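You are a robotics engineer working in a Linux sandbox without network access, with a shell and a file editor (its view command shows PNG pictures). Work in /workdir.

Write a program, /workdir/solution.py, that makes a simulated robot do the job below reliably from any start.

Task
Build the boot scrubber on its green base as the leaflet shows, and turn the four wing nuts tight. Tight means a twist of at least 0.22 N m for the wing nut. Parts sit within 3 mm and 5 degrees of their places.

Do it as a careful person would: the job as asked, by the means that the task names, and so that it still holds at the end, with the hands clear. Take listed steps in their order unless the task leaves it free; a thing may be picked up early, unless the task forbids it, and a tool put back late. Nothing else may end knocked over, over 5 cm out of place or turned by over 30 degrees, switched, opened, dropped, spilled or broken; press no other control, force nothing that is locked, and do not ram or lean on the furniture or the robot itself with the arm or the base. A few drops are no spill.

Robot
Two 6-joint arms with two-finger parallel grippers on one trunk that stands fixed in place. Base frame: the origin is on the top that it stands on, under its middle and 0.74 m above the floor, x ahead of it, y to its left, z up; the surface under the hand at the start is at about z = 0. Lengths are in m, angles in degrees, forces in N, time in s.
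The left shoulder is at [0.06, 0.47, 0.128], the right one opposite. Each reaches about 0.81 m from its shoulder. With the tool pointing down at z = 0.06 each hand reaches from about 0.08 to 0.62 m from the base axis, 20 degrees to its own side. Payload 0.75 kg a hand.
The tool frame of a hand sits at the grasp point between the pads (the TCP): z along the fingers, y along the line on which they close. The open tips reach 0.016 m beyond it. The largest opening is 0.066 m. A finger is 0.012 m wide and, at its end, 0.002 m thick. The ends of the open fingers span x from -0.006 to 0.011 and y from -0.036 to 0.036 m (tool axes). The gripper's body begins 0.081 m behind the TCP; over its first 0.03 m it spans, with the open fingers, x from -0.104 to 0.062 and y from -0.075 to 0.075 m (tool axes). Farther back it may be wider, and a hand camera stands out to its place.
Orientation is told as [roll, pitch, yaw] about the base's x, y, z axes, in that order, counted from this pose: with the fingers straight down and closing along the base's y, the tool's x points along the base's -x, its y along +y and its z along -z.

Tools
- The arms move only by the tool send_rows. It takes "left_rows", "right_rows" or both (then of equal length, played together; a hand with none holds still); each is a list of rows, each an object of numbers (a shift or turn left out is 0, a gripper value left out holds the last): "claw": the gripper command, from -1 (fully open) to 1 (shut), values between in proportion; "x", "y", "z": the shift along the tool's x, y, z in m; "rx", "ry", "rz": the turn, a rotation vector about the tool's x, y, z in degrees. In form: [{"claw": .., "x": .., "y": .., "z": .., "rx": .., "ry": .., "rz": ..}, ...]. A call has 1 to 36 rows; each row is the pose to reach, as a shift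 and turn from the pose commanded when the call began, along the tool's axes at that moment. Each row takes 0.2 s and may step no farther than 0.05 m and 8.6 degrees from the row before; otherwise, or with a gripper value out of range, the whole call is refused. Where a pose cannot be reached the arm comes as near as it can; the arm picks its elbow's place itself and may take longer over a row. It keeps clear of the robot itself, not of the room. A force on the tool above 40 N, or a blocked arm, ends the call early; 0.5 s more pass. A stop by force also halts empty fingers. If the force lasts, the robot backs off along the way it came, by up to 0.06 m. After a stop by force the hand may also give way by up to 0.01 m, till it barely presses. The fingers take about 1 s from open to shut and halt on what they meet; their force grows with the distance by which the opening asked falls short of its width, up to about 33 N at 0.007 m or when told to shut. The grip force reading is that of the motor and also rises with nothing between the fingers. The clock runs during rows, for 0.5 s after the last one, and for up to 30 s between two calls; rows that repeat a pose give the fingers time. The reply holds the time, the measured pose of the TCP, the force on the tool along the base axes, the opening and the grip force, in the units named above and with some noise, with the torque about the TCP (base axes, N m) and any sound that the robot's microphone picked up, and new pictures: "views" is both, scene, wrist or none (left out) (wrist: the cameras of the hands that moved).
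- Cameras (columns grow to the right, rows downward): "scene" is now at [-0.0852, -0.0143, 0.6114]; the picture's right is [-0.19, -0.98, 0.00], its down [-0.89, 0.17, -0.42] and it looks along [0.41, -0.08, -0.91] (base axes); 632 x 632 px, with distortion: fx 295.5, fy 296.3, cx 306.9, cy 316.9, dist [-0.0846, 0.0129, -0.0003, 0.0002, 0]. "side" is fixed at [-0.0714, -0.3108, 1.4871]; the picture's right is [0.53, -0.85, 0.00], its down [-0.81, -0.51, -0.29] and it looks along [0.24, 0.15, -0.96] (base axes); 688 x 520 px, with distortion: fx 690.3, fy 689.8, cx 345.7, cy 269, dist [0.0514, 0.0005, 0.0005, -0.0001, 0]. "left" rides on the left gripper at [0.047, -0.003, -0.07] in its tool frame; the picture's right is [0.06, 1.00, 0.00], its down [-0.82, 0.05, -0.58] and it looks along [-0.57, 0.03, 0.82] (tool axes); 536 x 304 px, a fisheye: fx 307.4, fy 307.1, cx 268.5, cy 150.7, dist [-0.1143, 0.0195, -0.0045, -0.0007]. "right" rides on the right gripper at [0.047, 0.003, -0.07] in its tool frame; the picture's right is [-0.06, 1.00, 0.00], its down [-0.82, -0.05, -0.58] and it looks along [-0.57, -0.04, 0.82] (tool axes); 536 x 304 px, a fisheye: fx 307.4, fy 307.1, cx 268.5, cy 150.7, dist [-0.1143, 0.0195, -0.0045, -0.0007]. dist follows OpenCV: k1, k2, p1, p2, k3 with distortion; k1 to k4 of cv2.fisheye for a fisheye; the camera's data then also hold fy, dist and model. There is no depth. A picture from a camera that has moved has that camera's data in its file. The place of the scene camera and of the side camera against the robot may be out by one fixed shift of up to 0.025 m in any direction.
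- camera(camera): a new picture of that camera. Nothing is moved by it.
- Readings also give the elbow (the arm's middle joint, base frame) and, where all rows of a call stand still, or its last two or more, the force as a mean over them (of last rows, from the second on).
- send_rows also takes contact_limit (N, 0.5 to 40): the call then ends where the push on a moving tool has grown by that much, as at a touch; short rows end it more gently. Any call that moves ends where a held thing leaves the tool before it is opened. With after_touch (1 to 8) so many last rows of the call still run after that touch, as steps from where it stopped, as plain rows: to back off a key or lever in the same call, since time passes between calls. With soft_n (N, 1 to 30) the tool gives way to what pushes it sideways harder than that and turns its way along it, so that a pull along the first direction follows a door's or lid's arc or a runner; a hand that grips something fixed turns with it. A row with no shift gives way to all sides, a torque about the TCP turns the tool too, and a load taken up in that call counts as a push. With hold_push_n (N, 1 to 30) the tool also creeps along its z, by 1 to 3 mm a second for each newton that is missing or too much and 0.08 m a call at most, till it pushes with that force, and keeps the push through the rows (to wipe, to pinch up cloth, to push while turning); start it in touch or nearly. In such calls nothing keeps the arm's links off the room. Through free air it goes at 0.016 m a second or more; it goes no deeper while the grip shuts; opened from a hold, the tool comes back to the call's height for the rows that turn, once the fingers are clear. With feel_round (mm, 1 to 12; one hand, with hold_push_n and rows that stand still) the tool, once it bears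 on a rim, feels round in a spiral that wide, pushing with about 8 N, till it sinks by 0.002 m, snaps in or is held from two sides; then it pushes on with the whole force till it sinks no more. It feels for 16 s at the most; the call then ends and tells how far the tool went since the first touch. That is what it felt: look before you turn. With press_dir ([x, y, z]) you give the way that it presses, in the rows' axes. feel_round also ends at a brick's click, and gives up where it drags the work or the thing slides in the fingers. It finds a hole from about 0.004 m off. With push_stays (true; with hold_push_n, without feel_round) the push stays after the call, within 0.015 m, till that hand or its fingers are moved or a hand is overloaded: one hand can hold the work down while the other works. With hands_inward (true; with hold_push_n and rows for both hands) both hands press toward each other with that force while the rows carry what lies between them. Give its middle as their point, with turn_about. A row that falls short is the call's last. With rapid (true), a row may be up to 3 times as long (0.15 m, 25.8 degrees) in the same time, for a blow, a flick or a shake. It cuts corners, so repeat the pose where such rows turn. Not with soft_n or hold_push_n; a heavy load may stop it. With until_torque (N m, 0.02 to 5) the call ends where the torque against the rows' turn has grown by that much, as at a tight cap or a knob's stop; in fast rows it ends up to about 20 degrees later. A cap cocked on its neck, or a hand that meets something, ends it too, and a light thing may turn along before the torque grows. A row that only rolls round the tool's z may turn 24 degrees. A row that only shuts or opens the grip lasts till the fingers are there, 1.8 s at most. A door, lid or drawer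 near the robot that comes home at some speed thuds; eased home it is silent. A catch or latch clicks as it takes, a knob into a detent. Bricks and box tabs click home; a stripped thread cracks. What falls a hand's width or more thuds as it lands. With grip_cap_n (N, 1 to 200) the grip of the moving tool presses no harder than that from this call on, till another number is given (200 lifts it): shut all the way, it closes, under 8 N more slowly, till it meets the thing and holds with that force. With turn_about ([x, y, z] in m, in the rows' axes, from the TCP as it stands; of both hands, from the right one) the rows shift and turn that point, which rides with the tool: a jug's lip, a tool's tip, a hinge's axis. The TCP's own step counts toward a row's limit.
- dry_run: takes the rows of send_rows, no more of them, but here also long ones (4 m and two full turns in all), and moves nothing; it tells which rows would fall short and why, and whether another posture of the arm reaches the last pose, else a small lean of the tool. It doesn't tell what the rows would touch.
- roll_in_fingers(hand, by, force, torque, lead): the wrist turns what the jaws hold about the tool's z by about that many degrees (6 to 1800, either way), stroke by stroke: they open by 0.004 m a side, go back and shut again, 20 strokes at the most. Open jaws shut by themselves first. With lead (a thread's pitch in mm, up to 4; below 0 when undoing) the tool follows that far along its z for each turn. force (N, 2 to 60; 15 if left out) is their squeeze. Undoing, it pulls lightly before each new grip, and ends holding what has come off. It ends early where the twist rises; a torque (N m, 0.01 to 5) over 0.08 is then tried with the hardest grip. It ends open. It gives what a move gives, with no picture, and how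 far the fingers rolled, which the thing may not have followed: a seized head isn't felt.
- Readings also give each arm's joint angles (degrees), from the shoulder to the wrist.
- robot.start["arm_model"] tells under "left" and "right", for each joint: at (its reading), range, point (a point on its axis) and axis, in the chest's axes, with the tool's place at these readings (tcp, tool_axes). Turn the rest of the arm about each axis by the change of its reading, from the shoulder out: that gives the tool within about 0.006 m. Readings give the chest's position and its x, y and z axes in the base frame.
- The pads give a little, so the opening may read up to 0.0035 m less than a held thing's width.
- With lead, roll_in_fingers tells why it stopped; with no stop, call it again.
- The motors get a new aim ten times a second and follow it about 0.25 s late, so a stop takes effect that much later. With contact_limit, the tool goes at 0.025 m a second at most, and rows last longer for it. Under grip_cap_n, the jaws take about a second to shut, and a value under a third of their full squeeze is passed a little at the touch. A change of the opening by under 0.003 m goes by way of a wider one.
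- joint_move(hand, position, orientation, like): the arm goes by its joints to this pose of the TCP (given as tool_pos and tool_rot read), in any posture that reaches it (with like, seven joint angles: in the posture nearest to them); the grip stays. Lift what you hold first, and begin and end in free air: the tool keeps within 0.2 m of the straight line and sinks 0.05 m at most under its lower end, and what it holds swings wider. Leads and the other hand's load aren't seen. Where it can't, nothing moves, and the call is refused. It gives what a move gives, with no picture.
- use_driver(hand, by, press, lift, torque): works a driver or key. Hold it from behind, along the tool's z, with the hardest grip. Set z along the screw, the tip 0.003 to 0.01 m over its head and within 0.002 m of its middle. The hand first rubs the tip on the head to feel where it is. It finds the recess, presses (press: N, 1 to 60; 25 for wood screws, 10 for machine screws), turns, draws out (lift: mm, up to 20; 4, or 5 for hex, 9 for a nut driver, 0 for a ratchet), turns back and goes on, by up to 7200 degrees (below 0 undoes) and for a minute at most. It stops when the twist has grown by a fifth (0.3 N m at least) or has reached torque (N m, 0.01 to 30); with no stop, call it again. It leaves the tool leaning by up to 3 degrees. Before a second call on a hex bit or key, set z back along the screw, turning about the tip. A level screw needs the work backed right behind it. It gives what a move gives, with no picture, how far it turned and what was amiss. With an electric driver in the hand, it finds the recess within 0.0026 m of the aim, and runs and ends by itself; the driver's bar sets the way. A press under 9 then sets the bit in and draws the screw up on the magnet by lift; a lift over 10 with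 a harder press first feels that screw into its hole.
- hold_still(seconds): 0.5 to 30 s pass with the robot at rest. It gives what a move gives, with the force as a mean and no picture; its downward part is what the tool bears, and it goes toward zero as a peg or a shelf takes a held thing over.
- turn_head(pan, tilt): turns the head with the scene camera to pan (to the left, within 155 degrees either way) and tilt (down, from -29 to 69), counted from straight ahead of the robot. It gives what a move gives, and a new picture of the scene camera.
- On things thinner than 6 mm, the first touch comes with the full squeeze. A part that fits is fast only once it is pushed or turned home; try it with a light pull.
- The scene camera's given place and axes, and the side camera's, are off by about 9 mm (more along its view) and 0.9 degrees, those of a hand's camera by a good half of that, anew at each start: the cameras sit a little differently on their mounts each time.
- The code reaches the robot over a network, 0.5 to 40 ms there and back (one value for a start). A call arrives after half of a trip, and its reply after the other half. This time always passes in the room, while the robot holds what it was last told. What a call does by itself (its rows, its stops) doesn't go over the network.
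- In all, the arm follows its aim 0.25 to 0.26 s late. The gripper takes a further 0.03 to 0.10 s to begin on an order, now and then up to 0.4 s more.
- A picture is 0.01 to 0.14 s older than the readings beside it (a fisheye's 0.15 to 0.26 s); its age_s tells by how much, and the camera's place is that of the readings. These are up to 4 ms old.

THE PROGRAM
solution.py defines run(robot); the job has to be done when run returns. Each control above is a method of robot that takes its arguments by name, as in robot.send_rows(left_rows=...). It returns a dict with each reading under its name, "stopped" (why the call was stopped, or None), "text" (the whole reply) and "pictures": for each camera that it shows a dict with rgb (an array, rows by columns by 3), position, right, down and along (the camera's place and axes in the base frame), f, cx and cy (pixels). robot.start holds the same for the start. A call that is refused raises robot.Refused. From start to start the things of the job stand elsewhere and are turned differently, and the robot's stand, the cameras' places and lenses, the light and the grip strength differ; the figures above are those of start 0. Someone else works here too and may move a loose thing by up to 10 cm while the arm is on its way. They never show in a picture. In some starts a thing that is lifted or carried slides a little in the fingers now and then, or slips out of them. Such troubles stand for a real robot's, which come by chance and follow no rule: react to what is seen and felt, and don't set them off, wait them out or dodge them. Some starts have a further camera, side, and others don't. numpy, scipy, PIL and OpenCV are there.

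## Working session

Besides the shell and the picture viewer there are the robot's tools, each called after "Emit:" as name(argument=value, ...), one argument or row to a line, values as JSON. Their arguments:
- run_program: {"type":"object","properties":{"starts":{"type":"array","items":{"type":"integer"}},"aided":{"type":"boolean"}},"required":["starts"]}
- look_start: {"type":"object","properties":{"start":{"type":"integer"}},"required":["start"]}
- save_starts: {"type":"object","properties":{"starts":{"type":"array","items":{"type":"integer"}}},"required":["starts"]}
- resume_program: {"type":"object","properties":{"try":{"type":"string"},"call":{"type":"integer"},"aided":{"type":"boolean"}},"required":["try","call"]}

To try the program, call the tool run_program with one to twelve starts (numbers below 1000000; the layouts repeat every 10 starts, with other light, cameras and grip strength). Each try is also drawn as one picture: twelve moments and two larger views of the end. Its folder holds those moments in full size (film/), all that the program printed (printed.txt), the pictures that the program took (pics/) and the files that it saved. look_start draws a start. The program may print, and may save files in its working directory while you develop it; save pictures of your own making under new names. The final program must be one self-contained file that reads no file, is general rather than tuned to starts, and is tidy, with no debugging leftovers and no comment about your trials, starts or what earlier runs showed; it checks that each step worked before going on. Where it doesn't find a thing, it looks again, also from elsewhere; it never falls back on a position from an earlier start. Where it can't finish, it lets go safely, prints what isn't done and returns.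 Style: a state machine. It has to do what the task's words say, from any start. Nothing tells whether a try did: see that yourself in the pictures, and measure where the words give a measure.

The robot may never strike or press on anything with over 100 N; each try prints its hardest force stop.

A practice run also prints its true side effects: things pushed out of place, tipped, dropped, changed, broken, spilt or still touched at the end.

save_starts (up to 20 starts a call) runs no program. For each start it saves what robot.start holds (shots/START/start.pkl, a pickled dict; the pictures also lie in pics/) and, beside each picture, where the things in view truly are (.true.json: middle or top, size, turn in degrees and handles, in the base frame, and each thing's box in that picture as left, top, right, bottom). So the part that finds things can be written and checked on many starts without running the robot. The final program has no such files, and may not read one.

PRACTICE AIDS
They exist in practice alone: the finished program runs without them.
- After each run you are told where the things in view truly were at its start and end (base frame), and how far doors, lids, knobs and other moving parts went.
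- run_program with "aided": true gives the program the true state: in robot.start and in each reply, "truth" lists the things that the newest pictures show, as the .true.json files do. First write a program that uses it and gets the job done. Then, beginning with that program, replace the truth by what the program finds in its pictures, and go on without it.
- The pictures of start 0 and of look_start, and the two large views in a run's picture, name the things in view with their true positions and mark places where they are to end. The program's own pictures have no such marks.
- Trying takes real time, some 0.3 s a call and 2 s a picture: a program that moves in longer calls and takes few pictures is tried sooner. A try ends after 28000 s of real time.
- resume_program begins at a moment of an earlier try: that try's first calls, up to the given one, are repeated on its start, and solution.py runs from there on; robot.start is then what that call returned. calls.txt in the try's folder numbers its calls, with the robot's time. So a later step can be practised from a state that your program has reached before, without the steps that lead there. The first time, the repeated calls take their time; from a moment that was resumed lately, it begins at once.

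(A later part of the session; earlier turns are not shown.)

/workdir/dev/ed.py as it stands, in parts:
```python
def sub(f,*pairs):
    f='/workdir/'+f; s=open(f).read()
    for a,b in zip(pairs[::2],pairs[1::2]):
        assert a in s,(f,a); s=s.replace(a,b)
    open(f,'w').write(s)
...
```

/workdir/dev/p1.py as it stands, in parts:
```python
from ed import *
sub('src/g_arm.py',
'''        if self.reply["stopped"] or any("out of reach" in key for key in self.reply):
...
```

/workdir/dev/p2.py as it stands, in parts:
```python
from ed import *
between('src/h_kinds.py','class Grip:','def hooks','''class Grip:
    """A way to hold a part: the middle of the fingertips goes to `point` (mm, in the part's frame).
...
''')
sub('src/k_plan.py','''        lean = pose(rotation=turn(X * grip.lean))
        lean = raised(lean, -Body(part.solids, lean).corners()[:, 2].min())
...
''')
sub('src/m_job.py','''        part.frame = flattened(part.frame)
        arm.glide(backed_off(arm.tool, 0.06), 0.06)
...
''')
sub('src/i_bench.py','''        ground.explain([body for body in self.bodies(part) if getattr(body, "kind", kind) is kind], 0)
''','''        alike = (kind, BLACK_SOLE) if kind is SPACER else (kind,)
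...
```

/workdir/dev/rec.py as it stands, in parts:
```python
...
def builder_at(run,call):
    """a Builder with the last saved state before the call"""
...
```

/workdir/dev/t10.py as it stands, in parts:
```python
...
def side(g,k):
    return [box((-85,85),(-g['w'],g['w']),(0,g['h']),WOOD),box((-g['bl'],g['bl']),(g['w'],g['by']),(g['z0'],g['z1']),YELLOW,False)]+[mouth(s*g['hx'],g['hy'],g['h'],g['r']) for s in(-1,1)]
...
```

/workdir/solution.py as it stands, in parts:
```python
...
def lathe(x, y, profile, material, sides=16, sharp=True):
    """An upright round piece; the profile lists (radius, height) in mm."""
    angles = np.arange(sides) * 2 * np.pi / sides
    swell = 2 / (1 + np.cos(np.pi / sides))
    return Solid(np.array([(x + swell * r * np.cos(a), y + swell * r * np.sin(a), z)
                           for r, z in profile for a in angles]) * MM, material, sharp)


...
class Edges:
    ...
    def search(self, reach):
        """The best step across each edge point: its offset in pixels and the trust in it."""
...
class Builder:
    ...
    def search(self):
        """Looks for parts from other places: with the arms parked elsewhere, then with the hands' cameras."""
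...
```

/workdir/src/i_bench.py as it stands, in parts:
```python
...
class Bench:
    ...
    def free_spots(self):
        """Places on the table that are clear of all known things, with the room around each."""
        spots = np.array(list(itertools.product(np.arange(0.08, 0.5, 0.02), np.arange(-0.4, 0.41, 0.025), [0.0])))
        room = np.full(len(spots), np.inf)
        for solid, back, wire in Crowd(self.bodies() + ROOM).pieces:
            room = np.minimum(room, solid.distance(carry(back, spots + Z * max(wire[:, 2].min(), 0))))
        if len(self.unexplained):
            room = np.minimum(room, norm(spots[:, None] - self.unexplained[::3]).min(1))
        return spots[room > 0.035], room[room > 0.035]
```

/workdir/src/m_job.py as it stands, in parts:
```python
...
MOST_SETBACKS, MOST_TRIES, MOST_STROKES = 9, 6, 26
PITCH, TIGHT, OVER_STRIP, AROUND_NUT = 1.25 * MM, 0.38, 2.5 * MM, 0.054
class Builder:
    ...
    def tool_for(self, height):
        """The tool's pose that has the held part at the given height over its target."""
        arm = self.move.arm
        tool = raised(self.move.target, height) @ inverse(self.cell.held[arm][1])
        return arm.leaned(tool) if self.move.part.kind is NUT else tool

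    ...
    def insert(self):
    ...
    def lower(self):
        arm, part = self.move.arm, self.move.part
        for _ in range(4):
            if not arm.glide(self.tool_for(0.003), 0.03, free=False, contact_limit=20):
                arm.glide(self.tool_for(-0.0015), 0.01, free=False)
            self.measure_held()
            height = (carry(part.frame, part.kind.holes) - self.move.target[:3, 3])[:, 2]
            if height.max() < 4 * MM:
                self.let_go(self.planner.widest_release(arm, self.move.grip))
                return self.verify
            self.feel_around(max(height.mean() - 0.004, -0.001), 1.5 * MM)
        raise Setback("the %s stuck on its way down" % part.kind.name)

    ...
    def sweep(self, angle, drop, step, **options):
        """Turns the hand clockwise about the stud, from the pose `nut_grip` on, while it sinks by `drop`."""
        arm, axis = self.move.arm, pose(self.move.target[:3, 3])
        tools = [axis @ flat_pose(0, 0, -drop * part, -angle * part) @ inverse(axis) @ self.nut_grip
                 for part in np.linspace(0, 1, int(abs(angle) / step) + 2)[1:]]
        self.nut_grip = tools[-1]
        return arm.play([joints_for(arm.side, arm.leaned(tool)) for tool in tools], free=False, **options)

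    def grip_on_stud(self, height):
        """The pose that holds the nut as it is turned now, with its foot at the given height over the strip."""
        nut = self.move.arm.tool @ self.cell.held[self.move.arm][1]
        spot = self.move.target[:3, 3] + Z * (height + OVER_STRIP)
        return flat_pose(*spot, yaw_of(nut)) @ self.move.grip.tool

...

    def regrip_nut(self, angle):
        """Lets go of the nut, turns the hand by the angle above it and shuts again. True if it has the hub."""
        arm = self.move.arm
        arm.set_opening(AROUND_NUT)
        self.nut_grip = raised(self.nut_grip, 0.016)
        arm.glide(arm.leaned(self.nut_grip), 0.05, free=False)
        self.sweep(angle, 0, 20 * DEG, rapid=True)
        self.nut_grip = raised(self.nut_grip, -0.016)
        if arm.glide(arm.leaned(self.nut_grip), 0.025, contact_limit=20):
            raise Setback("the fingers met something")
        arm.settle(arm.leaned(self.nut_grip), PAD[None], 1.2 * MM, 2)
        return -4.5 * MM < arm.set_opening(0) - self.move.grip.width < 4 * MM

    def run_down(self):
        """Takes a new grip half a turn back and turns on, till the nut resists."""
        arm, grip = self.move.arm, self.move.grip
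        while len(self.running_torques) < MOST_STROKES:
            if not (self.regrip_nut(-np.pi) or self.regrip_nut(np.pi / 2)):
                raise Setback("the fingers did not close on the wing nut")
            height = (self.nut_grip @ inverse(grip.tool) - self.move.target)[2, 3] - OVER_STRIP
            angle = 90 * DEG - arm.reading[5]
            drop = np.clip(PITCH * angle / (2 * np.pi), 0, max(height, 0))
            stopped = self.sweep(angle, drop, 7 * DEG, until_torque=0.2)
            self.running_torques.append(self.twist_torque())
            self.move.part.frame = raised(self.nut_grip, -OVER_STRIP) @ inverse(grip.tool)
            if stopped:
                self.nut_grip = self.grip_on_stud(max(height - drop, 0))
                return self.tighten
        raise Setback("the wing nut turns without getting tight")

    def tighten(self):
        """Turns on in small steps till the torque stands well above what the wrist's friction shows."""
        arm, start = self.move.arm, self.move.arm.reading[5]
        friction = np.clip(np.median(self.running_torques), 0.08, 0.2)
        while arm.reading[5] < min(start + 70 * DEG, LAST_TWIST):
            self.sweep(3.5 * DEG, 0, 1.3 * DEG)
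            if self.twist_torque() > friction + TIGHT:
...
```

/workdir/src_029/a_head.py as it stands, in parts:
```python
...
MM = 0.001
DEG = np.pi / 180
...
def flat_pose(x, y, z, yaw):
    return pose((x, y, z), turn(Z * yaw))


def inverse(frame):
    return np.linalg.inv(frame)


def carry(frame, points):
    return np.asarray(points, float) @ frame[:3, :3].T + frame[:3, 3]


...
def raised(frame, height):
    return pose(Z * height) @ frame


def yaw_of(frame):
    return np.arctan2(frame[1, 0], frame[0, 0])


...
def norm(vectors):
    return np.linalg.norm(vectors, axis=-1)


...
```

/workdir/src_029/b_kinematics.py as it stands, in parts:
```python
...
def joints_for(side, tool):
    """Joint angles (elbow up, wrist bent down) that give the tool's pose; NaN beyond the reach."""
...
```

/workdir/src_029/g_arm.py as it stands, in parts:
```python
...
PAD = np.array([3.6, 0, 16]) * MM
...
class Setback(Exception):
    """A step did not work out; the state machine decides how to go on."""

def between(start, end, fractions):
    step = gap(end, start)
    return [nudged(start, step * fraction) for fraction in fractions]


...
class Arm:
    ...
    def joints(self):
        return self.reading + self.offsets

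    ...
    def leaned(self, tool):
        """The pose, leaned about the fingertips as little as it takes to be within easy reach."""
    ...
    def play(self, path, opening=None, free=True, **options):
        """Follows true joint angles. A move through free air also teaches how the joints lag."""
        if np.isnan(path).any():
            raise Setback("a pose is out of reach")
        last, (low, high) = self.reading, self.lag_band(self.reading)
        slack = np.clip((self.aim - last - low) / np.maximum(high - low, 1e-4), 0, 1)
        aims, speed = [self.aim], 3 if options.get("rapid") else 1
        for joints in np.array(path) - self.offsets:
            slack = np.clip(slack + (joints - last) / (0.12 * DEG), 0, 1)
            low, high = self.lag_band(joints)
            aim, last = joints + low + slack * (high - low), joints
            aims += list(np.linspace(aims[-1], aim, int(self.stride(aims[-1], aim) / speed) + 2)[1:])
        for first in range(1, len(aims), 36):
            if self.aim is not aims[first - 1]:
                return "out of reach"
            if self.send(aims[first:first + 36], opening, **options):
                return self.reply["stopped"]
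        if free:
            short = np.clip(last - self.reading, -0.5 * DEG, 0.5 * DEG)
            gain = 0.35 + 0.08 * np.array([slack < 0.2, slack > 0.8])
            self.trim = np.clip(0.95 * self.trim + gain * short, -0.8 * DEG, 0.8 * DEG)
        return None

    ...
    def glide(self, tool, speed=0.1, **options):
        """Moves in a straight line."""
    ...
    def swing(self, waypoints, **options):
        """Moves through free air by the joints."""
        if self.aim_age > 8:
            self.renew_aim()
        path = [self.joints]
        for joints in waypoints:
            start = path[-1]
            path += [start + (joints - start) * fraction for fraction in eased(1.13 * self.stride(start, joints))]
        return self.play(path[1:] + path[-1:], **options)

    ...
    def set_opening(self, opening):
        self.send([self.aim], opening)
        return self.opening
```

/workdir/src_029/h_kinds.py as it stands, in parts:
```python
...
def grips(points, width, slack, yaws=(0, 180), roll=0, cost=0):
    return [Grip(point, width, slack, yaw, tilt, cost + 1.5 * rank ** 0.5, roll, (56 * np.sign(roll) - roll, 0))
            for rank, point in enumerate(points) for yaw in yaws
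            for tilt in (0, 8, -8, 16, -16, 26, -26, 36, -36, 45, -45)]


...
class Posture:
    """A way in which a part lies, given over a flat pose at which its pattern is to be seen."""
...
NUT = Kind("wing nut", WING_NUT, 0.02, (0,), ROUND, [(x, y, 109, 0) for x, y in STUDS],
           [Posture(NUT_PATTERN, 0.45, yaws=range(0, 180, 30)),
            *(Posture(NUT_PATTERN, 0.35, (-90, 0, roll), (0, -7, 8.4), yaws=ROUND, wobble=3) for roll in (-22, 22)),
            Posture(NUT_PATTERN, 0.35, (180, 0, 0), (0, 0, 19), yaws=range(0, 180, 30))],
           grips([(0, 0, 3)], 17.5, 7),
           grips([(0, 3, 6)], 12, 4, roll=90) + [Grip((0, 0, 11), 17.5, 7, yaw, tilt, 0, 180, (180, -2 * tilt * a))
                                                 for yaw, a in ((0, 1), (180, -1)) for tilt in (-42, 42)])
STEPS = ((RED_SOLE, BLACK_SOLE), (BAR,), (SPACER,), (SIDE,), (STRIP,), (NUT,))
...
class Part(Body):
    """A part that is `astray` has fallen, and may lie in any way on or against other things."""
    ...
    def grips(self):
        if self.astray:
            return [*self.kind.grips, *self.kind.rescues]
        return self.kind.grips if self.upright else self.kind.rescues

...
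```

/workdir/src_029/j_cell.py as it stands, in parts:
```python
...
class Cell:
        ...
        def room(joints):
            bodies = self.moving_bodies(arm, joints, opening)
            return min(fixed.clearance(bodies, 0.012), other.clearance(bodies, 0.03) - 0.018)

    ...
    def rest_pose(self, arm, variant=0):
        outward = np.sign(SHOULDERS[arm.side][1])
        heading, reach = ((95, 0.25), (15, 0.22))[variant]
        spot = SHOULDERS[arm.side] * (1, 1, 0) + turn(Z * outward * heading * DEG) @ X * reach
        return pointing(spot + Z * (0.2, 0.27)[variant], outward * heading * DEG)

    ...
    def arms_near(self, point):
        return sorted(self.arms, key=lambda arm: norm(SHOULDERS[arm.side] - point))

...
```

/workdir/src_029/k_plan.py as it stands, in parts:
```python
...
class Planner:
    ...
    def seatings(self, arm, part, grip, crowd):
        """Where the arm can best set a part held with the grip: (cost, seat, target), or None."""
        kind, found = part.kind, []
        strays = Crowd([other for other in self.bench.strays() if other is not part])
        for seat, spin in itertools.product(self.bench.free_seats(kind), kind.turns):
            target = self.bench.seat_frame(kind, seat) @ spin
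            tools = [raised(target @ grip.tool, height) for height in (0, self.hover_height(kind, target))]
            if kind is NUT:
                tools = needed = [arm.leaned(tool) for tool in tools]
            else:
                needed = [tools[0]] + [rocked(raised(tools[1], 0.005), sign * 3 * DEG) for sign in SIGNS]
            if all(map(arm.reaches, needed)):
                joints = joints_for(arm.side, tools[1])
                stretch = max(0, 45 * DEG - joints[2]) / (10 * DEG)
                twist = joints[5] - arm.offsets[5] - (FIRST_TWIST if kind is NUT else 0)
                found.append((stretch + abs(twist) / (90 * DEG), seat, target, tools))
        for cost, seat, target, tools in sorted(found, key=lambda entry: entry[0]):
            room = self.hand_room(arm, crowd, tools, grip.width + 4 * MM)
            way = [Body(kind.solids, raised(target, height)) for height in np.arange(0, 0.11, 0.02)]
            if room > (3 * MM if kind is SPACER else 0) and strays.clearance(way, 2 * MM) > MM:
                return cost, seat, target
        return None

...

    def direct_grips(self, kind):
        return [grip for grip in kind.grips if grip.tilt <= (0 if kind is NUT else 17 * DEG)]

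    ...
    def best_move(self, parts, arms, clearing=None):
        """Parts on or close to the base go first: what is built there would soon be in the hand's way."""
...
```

```bash
cd /workdir; cat > /tmp/e2.py <<'E'
import sys; sys.path.insert(0,'/workdir/dev')
from ed import *
sub('src/k_plan.py','''            if kind is NUT:
                tools = needed''','''            if kind is NUT and arm is self.cell.arms_near(target[:3, 3])[0]:
                tools = needed''',
'''        return spots[room''' if False else '''    def direct_grips(self, kind):''','''    def direct_grips(self, kind):''')
sub('src/i_bench.py','''        return spots[room > 0.035], room[room > 0.035]''','''        free = (room > 0.035) & (norm(spots) > 0.115)
        return spots[free], room[free]''')
sub('src/g_arm.py','''        """Moves through free air by the joints."""
        if self.aim_age > 8:''','''        """Moves through free air by the joints."""
        check_reach(waypoints)
        if self.aim_age > 8:''',
'''        if np.isnan(path).any():
            raise Setback("a pose is out of reach")
        last,''','''        check_reach(path)
        last,''',
'''def between(start, end, fractions):''','''def check_reach(path):
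    if np.isnan(path).any():
        raise Setback("a pose is out of reach")


def between(start, end, fractions):''')
sub('src/m_job.py','''        for _ in range(4):
            if not arm.glide(self.tool_for(0.003)''','''        for low_enough in np.array([4, 4, 6, 9]) * MM:
            if not arm.glide(self.tool_for(0.003)''','if height.max() < 4 * MM:','if height.max() < low_enough:')
between('src/m_job.py','    def regrip_nut(self, angle):','            height = (self.nut_grip @ inverse(grip.tool)','''    def regrip_nut(self, angle):
        """Lets go of the nut, turns the hand by the angle above it and shuts again. Returns the opening."""
        arm = self.move.arm
        arm.set_opening(AROUND_NUT)
        self.nut_grip = raised(self.nut_grip, 0.016)
        arm.glide(arm.leaned(self.nut_grip), 0.05, free=False)
        self.sweep(angle, 0, 20 * DEG, rapid=True)
        self.nut_grip = raised(self.nut_grip, -0.016)
        tool = arm.leaned(self.nut_grip)
        if arm.glide(tool, 0.025, contact_limit=20):
            raise Setback("the fingers met something")
        for _ in range(2):
            miss = carry(arm.tool, PAD) - carry(tool, PAD)
            if (norm(miss[:2]) < 2 * MM and miss[2] < 1.5 * MM) or arm.glide(tool, 0.01, contact_limit=15):
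                break
        return arm.set_opening(0)

    def take_hub(self):
        """Grips the nut's hub half a turn back; again lower if the fingers miss it, or across if they meet its wings."""
        angle, lowest = -np.pi, self.grip_on_stud(-2 * MM)[2, 3]
        for _ in range(4):
            excess = self.regrip_nut(angle) - self.move.grip.width
            if -4.5 * MM < excess < 4 * MM:
                return
            if excess > 0:
                angle = np.pi / 2 if self.move.arm.reading[5] < -45 * DEG else -np.pi / 2
            else:
                angle, self.nut_grip = 0, raised(self.nut_grip, max(-2 * MM, lowest - self.nut_grip[2, 3]))
        raise Setback("the fingers did not close on the wing nut")

    def run_down(self):
        """Turns the nut on, stroke by stroke, till it resists."""
        arm, grip = self.move.arm, self.move.grip
        while len(self.running_torques) < MOST_STROKES:
            self.take_hub()
''')
E
python3 /tmp/e2.py; cat > dev/t73.py <<'E'
from rec import *
b=builder_at('029_start87',1104); B=b.bench
B.parts=[p for p in B.parts if p.seat is not None]
for a in b.arms: a.reading=joints_for(a.side,b.cell.rest_pose(a))-a.offsets
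t=time.time()
for x,y in ((0.5,-0.047),(0.5,0.0),(0.54,-0.1),(0.54,0),(0.58,-0.2),(0.58,0),(0.6,-0.3),(0.62,-0.47)):
    out=[]
    for yaw in range(0,180,15):
        p=Part(NUT,flat_pose(x,y,0,yaw*DEG)); B.parts.append(p)
        m=b.planner.best_move([p],b.arms); B.parts.remove(p)
        out.append('  --  ' if m is None else '%s%s%02d(%d)'%(m.arm.side[0],'D' if m.seat is not None else 'R',m.grip.tilt/DEG+.5,m.target[0,3]*100))
    print(x,y,*out,'%.0f'%(time.time()-t),flush=True)
E
cd dev; python3 t73.py
```

```text
0.5 -0.047 rR16(32) rR08(32) rR08(32) rR08(32) rR08(32) rR08(32) rR08(32) rR16(32)   --   lR26(14)   --   rR16(32) 1
0.5 0.0   --     --   rR16(30) rR16(30) rR16(30) rR16(30) lR26(14) lR16(14) lR16(14) lR16(14) lR16(14) lR26(14) 1
0.54 -0.1 rR08(38) rR16(38) rR26(38)   --     --     --     --     --     --     --     --   rR08(38) 2
0.54 0   --   rR26(32) rR26(32) rR26(32) rR26(32)   --   lR36(14) lR26(14) lR26(14) lR26(14) lR26(14) lR26(14) 2
0.58 -0.2   --     --     --     --     --     --     --     --     --     --     --     --   2
0.58 0   --     --     --     --     --     --     --   lR45(14) lR36(14) lR36(14) lR36(14) lR36(14) 3
0.6 -0.3   --     --     --     --     --     --     --     --     --     --     --     --   3
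0.62 -0.47   --     --     --     --     --     --   rR45(44)   --     --     --     --     --   4
```

```bash
cd /workdir; cat > /tmp/e3.py <<'E'
import sys; sys.path.insert(0,'/workdir/dev')
from ed import *
sub('src/h_kinds.py','''           grips([(0, 0, 3)], 17.5, 7),
''','''           grips([(0, 0, 3)], 17.5, 7)
           + [grip for grip in grips([(0, 0, 3)], 17.5, 9, (30, -30, 150, 210), cost=3) if grip.tilt],
''')
E
python3 /tmp/e3.py; cd dev; python3 t73.py; python3 - <<'E'
from rec import *
b=builder_at('029_start87',1104); B=b.bench
print(B.leaflet[0].frame[:3,3],yaw_of(B.leaflet[0].frame)/DEG,[r.frame[:2,3] for r in B.racks])
E
```

```text
0.5 -0.047 rR16(32) rR08(32) rR08(32) rR08(32) rR08(32) rR08(32) rR08(32) rR16(32) rR08(32) lR26(14) rR16(32) rR16(32) 1
0.5 0.0 lR16(14) rR16(30) rR16(30) rR16(30) rR16(30) rR16(30) lR26(14) lR16(14) lR16(14) lR16(14) lR16(14) lR26(14) 1
0.54 -0.1 rR08(38) rR16(38) rR26(38) rR16(38) rR36(38)   --     --     --     --   rR16(38) rR08(38) rR08(38) 2
0.54 0 lR26(14) rR26(32) rR26(32) rR26(32) rR26(32) rR26(32) lR36(14) lR26(14) lR26(14) lR26(14) lR26(14) lR26(14) 3
0.58 -0.2   --     --     --     --     --     --     --     --     --     --     --     --   3
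0.58 0 lR36(14) lR36(14)   --     --     --   lR45(14) lR36(14) lR45(14) lR36(14) lR36(14) lR36(14) lR36(14) 4
0.6 -0.3   --     --     --     --     --     --     --     --     --     --     --     --   5
0.62 -0.47   --     --     --     --   rR45(44)   --   rR45(44)   --   rR45(44)   --     --     --   5
[ 0.562 -0.253  0.   ] 4.260629163747137 [array([ 0.295, -0.308]), array([ 0.267, -0.36 ])]
```

```bash
cd /workdir; grep -nE '#|"""' src/c_solids.py src/d_vision.py src/f_search.py | cut -c1-190; cat dev/mk.py; cat dev/e10.py; python3 -m pyflakes --version 2>/dev/null
```

```text
src/c_solids.py:1:# ---------------------------------------------------------------- shapes
src/c_solids.py:9:    """A convex piece of one material. Only `sharp` pieces have an outline worth fitting."""
src/c_solids.py:27:        """A lower bound of each point's distance from the piece; below zero inside it."""
src/c_solids.py:35:        """How far each unit ray from the eye runs before it enters (inf if it misses)."""
src/c_solids.py:53:    """An upright round piece; the profile lists (radius, height) in mm."""
src/c_solids.py:61:    """A piece with the same (x, z) outline between two y, in mm."""
src/c_solids.py:66:    """The opening of a hole in a top face."""
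src/c_solids.py:75:        """Ends, inner point and material of the edges that bound each piece as seen from the eye."""
src/c_solids.py:91:    """Bodies that stand still, made ready for asking how near others come to them."""
src/c_solids.py:100:        """The least distance of the bodies from the crowd, or `enough` if it is more."""
src/c_solids.py:111:    """Distance to and material of the first thing that each ray meets."""
src/d_vision.py:1:# ---------------------------------------------------------------- pictures and model fitting
src/d_vision.py:7:    """A picture with its lens and the best known pose of its camera."""
src/d_vision.py:73:        """Each pixel's material, judged by its colour against that of the table around it."""
src/d_vision.py:102:    """The middle of the densest cluster of hues."""
src/d_vision.py:110:    """Points on a body's visible outline, with the colour step expected across each."""
src/d_vision.py:151:        """How well the picture steps as expected at pixels of shape (edge points, any, 2)."""
src/d_vision.py:163:        """The best step across each edge point: its offset in pixels and the trust in it."""
src/d_vision.py:175:        """How far each point moves across its edge in the picture per metre of shift."""
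src/d_vision.py:182:    """A pose to be fitted, shared by views or bodies and tied to where it is believed to be.
src/d_vision.py:184:    The doubt is given along and about the axes of `pivot`, a pose that rides with the owners."""
src/d_vision.py:204:    """Moves the believed poses till the outlines of (view, body, scene) lie on the pictures' edges.
src/d_vision.py:206:    Returns, for each sighting, the lengths of outline that matched, that was looked for and that nearly matched."""
src/d_vision.py:242:    """Tries the sighted bodies at a grid of shifts and turns about the pivot. Returns the best such move.
src/d_vision.py:244:    With a direction as `telling`, only the outline across it counts, and a move has to be clearly better."""
src/d_vision.py:272:    """Slides a long body along itself to where its ends and holes show best."""
src/d_vision.py:278:    """Steps from which to fit a hand's camera: none, and one to the best spot nearby if that is another."""
src/d_vision.py:284:    """Fits a hand's camera to things of known place."""
src/d_vision.py:301:    """The part of the outline looked for that was found."""
src/f_search.py:1:# ---------------------------------------------------------------- finding things by their colours
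src/f_search.py:15:    """Points inside a shape, level by level, with the material that a camera should see there."""
src/f_search.py:18:        """A slice is (material, share of the score, x span, y span, z), in mm."""
src/f_search.py:30:    """The pictures' labels laid out flat over a patch of the table, at any height."""
src/f_search.py:42:        """Takes known things out of the search."""
src/f_search.py:47:        """Takes the wall and the floor out of the search."""
src/f_search.py:71:        """Whether the pictures cannot show what lies at the point."""
src/f_search.py:75:        """The best score and pose of a pattern that rests at the given level.
src/f_search.py:77:        The middle of the pattern's first slice has to lie on its own colour, at an allowed place."""
src/f_search.py:99:    """How well the picture's colours suit the body where it should show: from -1 to 1."""
src/f_search.py:112:    """Points spread evenly over the outside of a shape, with their normals and materials."""
src/f_search.py:124:    """What pictures from several sides show that the known things do not explain."""
src/f_search.py:138:        """How much better the pictures are explained by the materials at the points, on average."""
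src/f_search.py:148:        """The poses, turned in any way, at which a shape explains most: (score, pose), best first."""
src/f_search.py:176:    """Slices of bare table on the four sides of a shape."""
"""mk.py exp.py: builds a stand-alone solution.py from src + dev helpers + the experiment"""
import sys,re,glob
src=''.join(open(f).read() for f in sorted(glob.glob('/workdir/src/[a-z]_*.py')))
extra='''
import pickle,time,os,sys
np.set_printoptions(precision=3,suppress=True,linewidth=170)
R0=np.diag([-1.,1,-1])
def tool(r,side): return pose(r[side+'_tool_pos'],Rotation.from_euler('xyz',r[side+'_tool_rot'],degrees=True).as_matrix()@R0)
'''
for f in sys.argv[1:]:
    t=open(f).read().split("if __name__==")[0]
    extra+=re.sub(r'^from (lib|dbg|kin|t\d+|e\d+) import \*\n','',t,flags=re.M)
open('/workdir/solution.py','w').write(src+(extra if sys.argv[1:] else ''))
from dbg import *
RESUME=None
def run(robot): drive(robot,RESUME)
```

```bash
cd /workdir; cp -r src src_030; cd dev; python3 mk.py; cd ..; cat > dev/lint.py <<'E'
import ast,builtins,re,collections
s=open('/workdir/solution.py').read(); t=ast.parse(s)
defined=set(dir(builtins)); 
for n in ast.walk(t):
    if isinstance(n,(ast.FunctionDef,ast.ClassDef)): defined.add(n.name)
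    elif isinstance(n,ast.arg): defined.add(n.arg)
    elif isinstance(n,ast.Name) and isinstance(n.ctx,ast.Store): defined.add(n.id)
    elif isinstance(n,ast.alias): defined.add((n.asname or n.name).split('.')[0])
    elif isinstance(n,ast.ExceptHandler) and n.name: defined.add(n.name)
print('undefined',{n.id for n in ast.walk(t) if isinstance(n,ast.Name) and n.id not in defined})
words=collections.Counter(re.findall(r'\w+',s))
print('used once',[d for d in defined-set(dir(builtins)) if words[d]==1])
for f in ast.walk(t):
    if isinstance(f,ast.FunctionDef):
        st={n.id for n in ast.walk(f) if isinstance(n,ast.Name) and isinstance(n.ctx,ast.Store)}|{a.arg for a in f.args.args}
        ld={n.id for n in ast.walk(f) if isinstance(n,ast.Name) and isinstance(n.ctx,ast.Load)}
        if st-ld-{'_','self'}: print('unused in',f.name,st-ld-{'_','self'})
print('attrs once',[a for a in {n.attr for n in ast.walk(t) if isinstance(n,ast.Attribute) and isinstance(n.ctx,ast.Store)} if words[a]==1])
print('lines',s.count('\n'),'longest',max(map(len,s.splitlines())),'over 125:',sum(len(l)>125 for l in s.splitlines()))
print([l for l in s.splitlines() if re.search(r'\bopen\(|pickle|truth|imwrite|print\(',l)])
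E
python3 dev/lint.py; python3 -c "import solution"
```

```text
undefined set()
used once []
unused in crop_to_table {'view'}
attrs once []
lines 2533 longest 140 over 125: 5
['            print("setback in %s: %s" % (state.__name__, setback))', '        print("not done: " + ", ".join(left) if left else "the boot scrubber is built and its wing nuts are tight")']
```

```bash
cd /workdir; awk 'length>125{print FILENAME": "FNR": "$0}' src/*.py; sed -n 44,70p src/f_search.py
```

```text
src/e_parts.py: 41: POLE = [plate([(-27, 0), (27, 0), (-90, 450), (-170, 450)], (-27, 27), CLUTTER, False), lathe(0, 0, [(50, 0), (50, 30)], CLUTTER, 8, False)]
src/h_kinds.py: 69:                 [Posture(sole_pattern(colour), 0.4), Posture(fallen_sole_pattern(colour), 0.4, (-90, 0, 0), (0, 0, 14), wobble=4)],
src/h_kinds.py: 79:            [Posture(BAR_PATTERN, 0.35, yaws=(0, 180)), Posture(FALLEN_BAR_PATTERN, 0.35, (-90, 0, 0), (0, -13, 13), yaws=(0, 180))],
src/h_kinds.py: 84:               [Posture(SPACER_PATTERN, 0.3), Posture(FALLEN_SPACER_PATTERN, 0.3, (0, 90, 0), (-17.5, 0, 10.9), yaws=range(0, 180, 30))],
src/m_job.py: 447:         tools = [flat_pose(*self.move.target[:3, 3] + Z * height, yaw_of(nut.frame) + half) @ grip.tool for half in (0, np.pi)]
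            labels[view.silhouette(bodies, grow)] = CLUTTER

    def crop_to_table(self):
        """Takes the wall and the floor out of the search."""
        for view, labels in zip(self.views, self.labels):
            _, patches, stats, _ = cv2.connectedComponentsWithStats(
                cv2.erode((labels == TABLE).astype(np.uint8), np.ones((3, 3), np.uint8)))
            pixels = np.argwhere((stats[:, cv2.CC_STAT_AREA] > 1500)[patches] & (patches > 0))[:, ::-1]
            inside = np.zeros_like(labels)
            if len(pixels):
                cv2.fillConvexPoly(inside, cv2.convexHull(pixels.astype(np.int32)), 1)
            labels[cv2.erode(inside, np.ones((5, 5), np.uint8)) == 0] = CLUTTER

    def layer(self, height):
        height = round(height, 3)
        if height not in self.pixels:
            points = np.c_[self.cells, np.full(len(self.cells), height)]
            index, best, first = np.full(len(points), -1, np.int32), np.full(len(points), 0.4), 0
            for view in self.views:
                pixels, central = view.project(points), unit(points - view.eye) @ view.frame[:3, 2]
                better = view.shows(pixels) & (central > best)
                index[better] = first + np.round(pixels[better]) @ (1, view.rgb.shape[1])
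                best[better], first = central[better], first + view.labels.size
            self.pixels[height] = index
        return np.concatenate([labels.ravel() for labels in self.labels] + [[CLUTTER]])[self.pixels[height]]

    def hides(self, point):
```

```bash
cd /workdir; cat > /tmp/e4.py <<'E'
import sys; sys.path.insert(0,'/workdir/dev')
from ed import *
sub('src/f_search.py','''        for view, labels in zip(self.views, self.labels):
            _, patches''','''        for labels in self.labels:
            _, patches''')
sub('src/e_parts.py','CLUTTER, False), lathe(0, 0, [(50, 0)','CLUTTER, False),\n        lathe(0, 0, [(50, 0)')
sub('src/h_kinds.py','0.4), Posture(fallen_sole_pattern','0.4),\n                 Posture(fallen_sole_pattern',
'yaws=(0, 180)), Posture(FALLEN_BAR','yaws=(0, 180)),\n            Posture(FALLEN_BAR',
'0.3), Posture(FALLEN_SPACER','0.3),\n               Posture(FALLEN_SPACER')
sub('src/m_job.py','yaw_of(nut.frame) + half) @ grip.tool for half in (0, np.pi)]','yaw_of(nut.frame) + half) @ grip.tool\n                 for half in (0, np.pi)]')
E
python3 /tmp/e4.py; rm -r src_030; cp -r src src_030; cd dev; python3 mk.py; cd ..; python3 dev/lint.py; python3 -c "import solution"; md5sum solution.py; df -h /workdir | tail -1
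```

```text
undefined set()
used once []
attrs once []
lines 2538 longest 125 over 125: 0
['            print("setback in %s: %s" % (state.__name__, setback))', '        print("not done: " + ", ".join(left) if left else "the boot scrubber is built and its wing nuts are tight")']
7cfa99f6d55374fa974fe7e539061a42  solution.py
/dev/vda        252G  8.0G   74G  10% /
```

Emit:
run_program(
  starts=[92,93],
)

```text
start 92: the program ran to its end; ended at 2408 s after 846 calls; force stops 0; side effects: none; picture: runs/030_start92/film.png
truly, at the start (base frame, m): black sole brush middle [0.303, 0.144, 0.023], turned -98.0 degrees; red sole brush middle [0.293, 0.226, 0.023], turned -108.0 degrees; red sole brush middle [0.301, 0.322, 0.023], turned 85.0 degrees; black sole brush middle [0.688, 0.127, 0.023], turned -32.0 degrees; scraper bar middle [0.409, 0.429, 0.016], turned 160.0 degrees; yellow side brush middle [0.278, -0.247, 0.02], turned -100.0 degrees; cover strip middle [0.284, -0.45, 0.018], turned -84.0 degrees; scraper bar middle [0.476, 0.212, 0.016], turned -73.0 degrees; yellow side brush middle [0.305, -0.344, 0.02], turned -90.0 degrees; cover strip middle [0.29, -0.508, 0.018], turned -84.0 degrees; spacer tube middle [0.513, -0.173, 0.018], turned 136.0 degrees; spacer tube middle [0.423, -0.311, 0.018], turned 72.0 degrees; spacer tube middle [0.389, -0.57, 0.018], turned 145.0 degrees; spacer tube middle [0.471, -0.42, 0.018], turned -47.0 degrees; wing nut middle [0.476, -0.349, 0.01], turned -19.0 degrees; wing nut middle [0.42, -0.472, 0.01], turned 36.0 degrees
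truly, at the end (base frame, m): black sole brush middle [0.316, 0.02, 0.032], turned -90.0 degrees; red sole brush middle [0.315, -0.072, 0.032], turned -90.0 degrees; red sole brush middle [0.315, -0.027, 0.032], turned 90.0 degrees; black sole brush middle [0.306, -0.103, 0.041], turned 86.0 degrees; scraper bar middle [0.409, 0.429, 0.016], turned 160.0 degrees; yellow side brush middle [0.278, -0.247, 0.02], turned -100.0 degrees; cover strip middle [0.284, -0.45, 0.018], turned -84.0 degrees; scraper bar middle [0.476, 0.212, 0.016], turned -73.0 degrees; yellow side brush middle [0.305, -0.344, 0.02], turned -90.0 degrees; cover strip middle [0.29, -0.508, 0.018], turned -84.0 degrees; spacer tube middle [0.513, -0.173, 0.018], turned 136.0 degrees; spacer tube middle [0.423, -0.311, 0.018], turned 72.0 degrees; spacer tube middle [0.389, -0.57, 0.018], turned 145.0 degrees; spacer tube middle [0.471, -0.42, 0.018], turned -47.0 degrees; wing nut middle [0.476, -0.349, 0.01], turned -19.0 degrees; wing nut middle [0.42, -0.472, 0.01], turned 36.0 degrees
setback in grasp: the black sole brush has been moved
setback in bring: the black sole brush has slipped out
setback in search: no black sole brush is found that can be taken
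setback in search: no black sole brush is found that can be taken
setback in search: no black sole brush is found that can be taken
setback in search: no black sole brush is found that can be taken
setback in search: no black sole brush is found that can be taken
setback in search: no black sole brush is found that can be taken
setback in search: no black sole brush is found that can be taken
setback in search: no black sole brush is found that can be taken
not done: 1 x black sole brush, 2 x scraper bar, 4 x spacer tube, 2 x side brush, 2 x cover strip, 4 x wing nut

start 93: the program ran to its end; ended at 2912 s after 1235 calls; force stops 0; side effects: none; picture: runs/030_start93/film.png
truly, at the start (base frame, m): black sole brush middle [0.261, 0.346, 0.023], turned -88.0 degrees; red sole brush middle [0.553, 0.172, 0.023], turned 53.0 degrees; red sole brush middle [0.284, 0.593, 0.023], turned 51.0 degrees; black sole brush middle [0.268, 0.452, 0.023], turned -72.0 degrees; scraper bar middle [0.426, 0.481, 0.016], turned -93.0 degrees; yellow side brush middle [0.333, -0.06, 0.02], turned -90.0 degrees; cover strip middle [0.185, -0.235, 0.018], turned -79.0 degrees; scraper bar middle [0.572, 0.393, 0.016], turned -128.0 degrees; yellow side brush middle [0.31, -0.15, 0.02], turned -87.0 degrees; cover strip middle [0.196, -0.292, 0.018], turned -79.0 degrees; spacer tube middle [0.506, 0.023, 0.018], turned -90.0 degrees; spacer tube middle [0.513, -0.163, 0.018], turned -108.0 degrees; spacer tube middle [0.368, -0.269, 0.018], turned 147.0 degrees; spacer tube middle [0.385, -0.337, 0.018], turned 119.0 degrees; wing nut middle [0.505, -0.068, 0.01], turned 110.0 degrees; wing nut middle [0.382, -0.215, 0.01], turned 0.0 degrees
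truly, at the end (base frame, m): black sole brush middle [0.314, 0.22, 0.032], turned -90.0 degrees; red sole brush middle [0.315, 0.127, 0.032], turned 90.0 degrees; red sole brush middle [0.314, 0.174, 0.032], turned 90.0 degrees; black sole brush middle [0.314, 0.081, 0.032], turned -90.0 degrees; scraper bar middle [0.247, 0.15, 0.041], turned -90.0 degrees; yellow side brush middle [0.314, 0.247, 0.084], turned -90.0 degrees; cover strip middle [0.314, 0.262, 0.108], turned 90.0 degrees; scraper bar middle [0.383, 0.151, 0.041], turned 90.0 degrees; yellow side brush middle [0.315, 0.052, 0.084], turned 90.0 degrees; cover strip middle [0.315, 0.039, 0.108], turned -90.0 degrees; spacer tube middle [0.382, 0.262, 0.047], turned -61.0 degrees; spacer tube middle [0.246, 0.262, 0.047], turned -6.0 degrees; spacer tube middle [0.248, 0.038, 0.047], turned 171.0 degrees; spacer tube middle [0.383, 0.038, 0.047], turned -134.0 degrees; wing nut middle [0.383, 0.039, 0.122], turned 89.0 degrees; wing nut middle [0.246, 0.262, 0.122], turned -121.0 degrees
setback in grasp: the side brush has been moved
the boot scrubber is built and its wing nuts are tight
```

View /workdir/runs/030_start92/film.png

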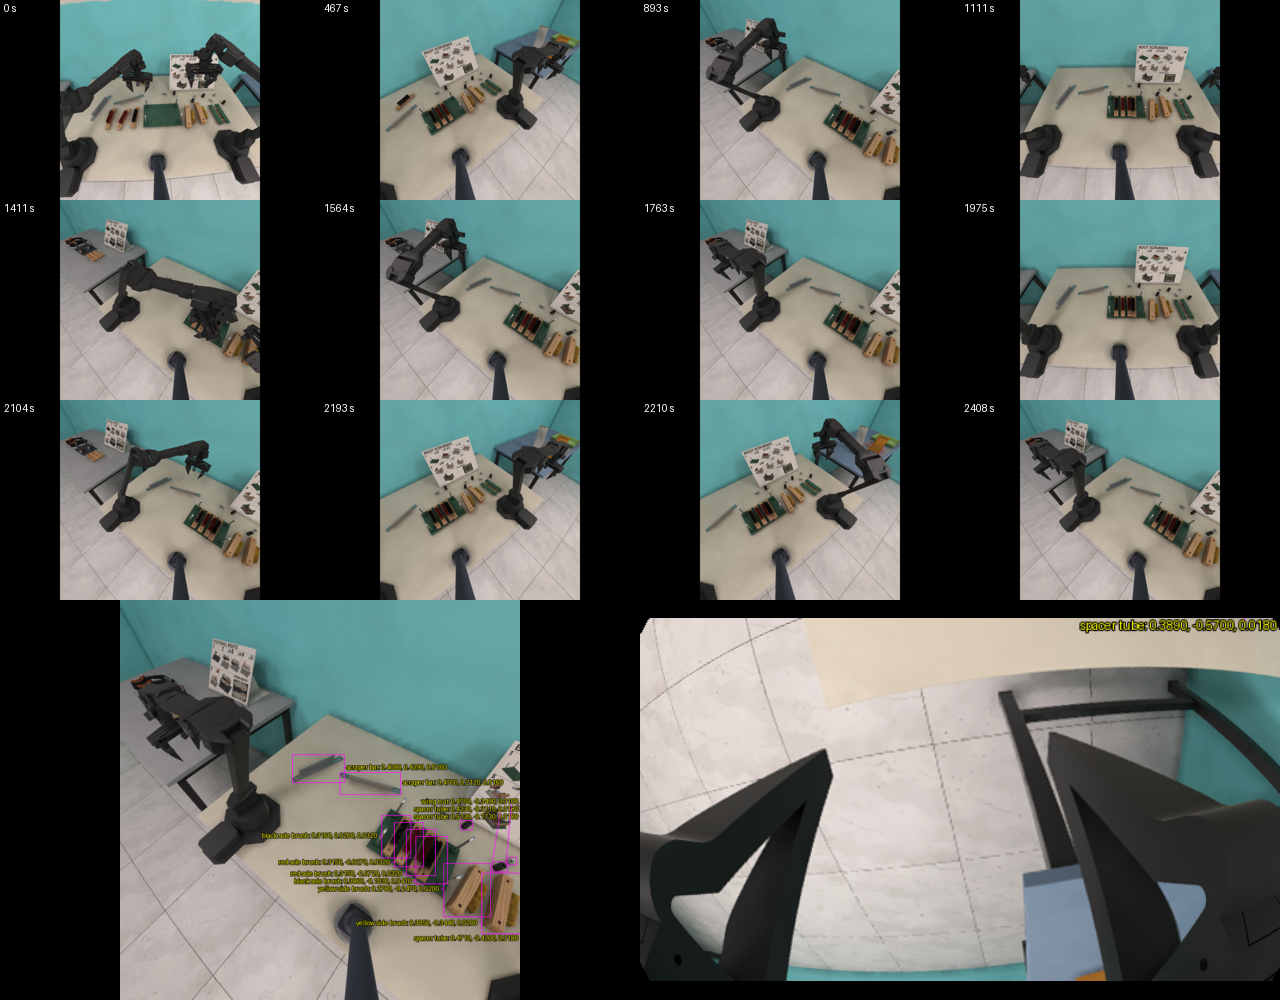

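```bash
cd /workdir; ls runs/030_start92/; ls runs/030_start92/pics | wc -l; awk '{print $1,$2,$NF}' runs/030_start92/calls.txt | sed -n 150,290p | tr '\n' ';' | cut -c1-3500; head -3 runs/030_start92/calls.txt; cat dev/t49.py; cat dev/e12.py
```

```text
calls.txt
film
film.png
pics
printed.txt
solution.py
672
150 331.2 camera;151 331.3 camera;152 333.2 send_rows;153 336.6 send_rows;154 336.6 camera;155 336.6 camera;156 338.6 send_rows;157 340.3 send_rows;158 341.6 send_rows;159 343.0 send_rows;160 344.3 send_rows;161 347.3 send_rows;162 347.3 camera;163 347.3 camera;164 348.9 send_rows;165 350.5 send_rows;166 350.5 camera;167 350.5 camera;168 351.8 send_rows;169 354.9 send_rows;170 354.9 camera;171 354.9 camera;172 356.2 joint_move;173 360.7 send_rows;174 360.8 camera;175 367.4 send_rows;176 369.5 send_rows;177 372.3 send_rows;178 374.8 send_rows;179 378.1 send_rows;180 385.8 send_rows;181 388.4 send_rows;182 396.1 send_rows;183 399.7 send_rows;184 407.4 send_rows;185 411.2 send_rows;186 412.6 turn_head;187 415.4 turn_head;188 417.3 turn_head;189 419.1 joint_move;190 426.9 send_rows;191 431.2 send_rows;192 431.2 camera;193 436.4 send_rows;194 438.7 send_rows;195 441.3 send_rows;196 448.6 send_rows;197 451.1 send_rows;198 459.0 send_rows;199 462.9 send_rows;200 464.3 turn_head;201 467.0 turn_head;202 468.9 turn_head;203 470.7 joint_move;204 478.5 send_rows;205 482.8 send_rows;206 482.8 camera;207 488.6 send_rows;208 488.6 camera;209 490.2 send_rows;210 491.9 send_rows;211 494.7 send_rows;212 496.3 send_rows;213 498.1 send_rows;214 499.5 send_rows;215 500.6 send_rows;216 503.3 send_rows;217 504.2 joint_move;218 511.9 send_rows;219 517.4 send_rows;220 521.7 send_rows;221 523.4 send_rows;222 524.3 send_rows;223 526.8 send_rows;224 534.7 send_rows;225 541.9 send_rows;226 549.9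 send_rows;227 554.2 send_rows;228 554.2 camera;229 557.1 send_rows;230 557.1 camera;231 558.7 send_rows;232 561.6 send_rows;233 563.1 send_rows;234 564.5 send_rows;235 565.8 send_rows;236 567.6 send_rows;237 570.4 send_rows;238 571.2 joint_move;239 578.7 send_rows;240 579.4 send_rows;241 580.3 send_rows;242 588.2 send_rows;243 592.3 send_rows;244 593.7 turn_head;245 603.0 send_rows;246 604.9 send_rows;247 604.9 camera;248 610.4 send_rows;249 610.4 camera;250 616.0 send_rows;251 616.0 camera;252 623.8 send_rows;253 626.8 send_rows;254 627.5 joint_move;255 635.3 send_rows;256 639.4 send_rows;257 639.4 camera;258 651.3 send_rows;259 655.5 send_rows;260 656.5 turn_head;261 659.2 turn_head;262 661.1 turn_head;263 667.1 send_rows;264 667.9 joint_move;265 672.4 send_rows;266 673.8 turn_head;267 676.6 turn_head;268 678.5 turn_head;269 684.5 send_rows;270 691.9 send_rows;271 691.9 camera;272 696.3 send_rows;273 696.3 camera;274 704.1 send_rows;275 705.6 send_rows;276 713.4 send_rows;277 717.3 send_rows;278 717.3 camera;279 727.3 send_rows;280 727.3 camera;281 728.1 joint_move;282 730.2 send_rows;283 730.2 camera;284 738.2 send_rows;285 741.9 send_rows;286 741.9 camera;287 746.0 send_rows;288 746.0 camera;289 751.3 send_rows;290 751.3 camera;
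1 0.8 s joint_move
2 8.5 s send_rows
3 11.8 s send_rows
from rec import *
run=sys.argv[1]; P=pics_of(run)[0]
ims=[cv2.imread(P[int(c)]) for c in sys.argv[2:]]
h=max(i.shape[0] for i in ims)
rows=[np.hstack([np.pad(i,((0,h-i.shape[0]),(0,0),(0,0))) for i in ims[k:k+3]]) for k in range(0,len(ims),3)]
w=max(r.shape[1] for r in rows)
cv2.imwrite('/workdir/v/a.jpg',np.vstack([np.pad(r,((0,0),(0,w-r.shape[1]),(0,0))) for r in rows]),[1,88])
from dbg import *
RESUME='/workdir/runs/022_start58/state_121.pkl'
def prepare(b):
    p=min(b.bench.loose(BLACK_SOLE),key=lambda p:norm(p.frame[:3,3]-b.bench.base.frame[:3,3])); p.astray=True
    b.move=Move(b.arms[1],p,p.kind.grips[0],p.frame); b.shaken=True
def run(robot): drive(robot,RESUME,lambda b,name:not b.bench.free_seats(BLACK_SOLE),prepare)
```

```bash
cd /workdir; awk '{print $1,$2,$NF}' runs/030_start92/calls.txt | sed -n 290,400p | grep -v send_rows | grep -v joint_move| tr '\n' ';' ; cd dev; python3 t49.py 030_start92 228 230 247 249 251 257 271 273 278
```

```text
290 751.3 camera;292 756.7 camera;294 761.0 camera;296 767.9 camera;298 772.0 camera;301 778.4 camera;304 787.6 camera;306 792.1 camera;308 797.8 camera;310 804.6 camera;312 809.5 camera;315 819.1 camera;317 826.9 camera;319 831.5 camera;321 838.0 camera;325 849.6 camera;327 855.1 camera;330 869.4 turn_head;331 871.6 turn_head;332 874.4 turn_head;333 876.2 turn_head;337 888.4 turn_head;338 891.2 turn_head;339 893.1 turn_head;343 907.7 camera;345 912.1 camera;350 932.6 camera;352 937.0 camera;355 946.4 camera;357 948.6 camera;360 960.3 camera;362 964.4 camera;364 969.9 camera;366 975.4 camera;368 979.7 camera;371 987.3 camera;373 991.4 camera;375 997.0 camera;378 1006.3 camera;380 1010.8 camera;382 1016.7 camera;384 1023.6 camera;386 1028.5 camera;389 1038.1 camera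;391 1045.8 camera;393 1050.5 camera;396 1057.7 camera;399 1068.6 camera;
```

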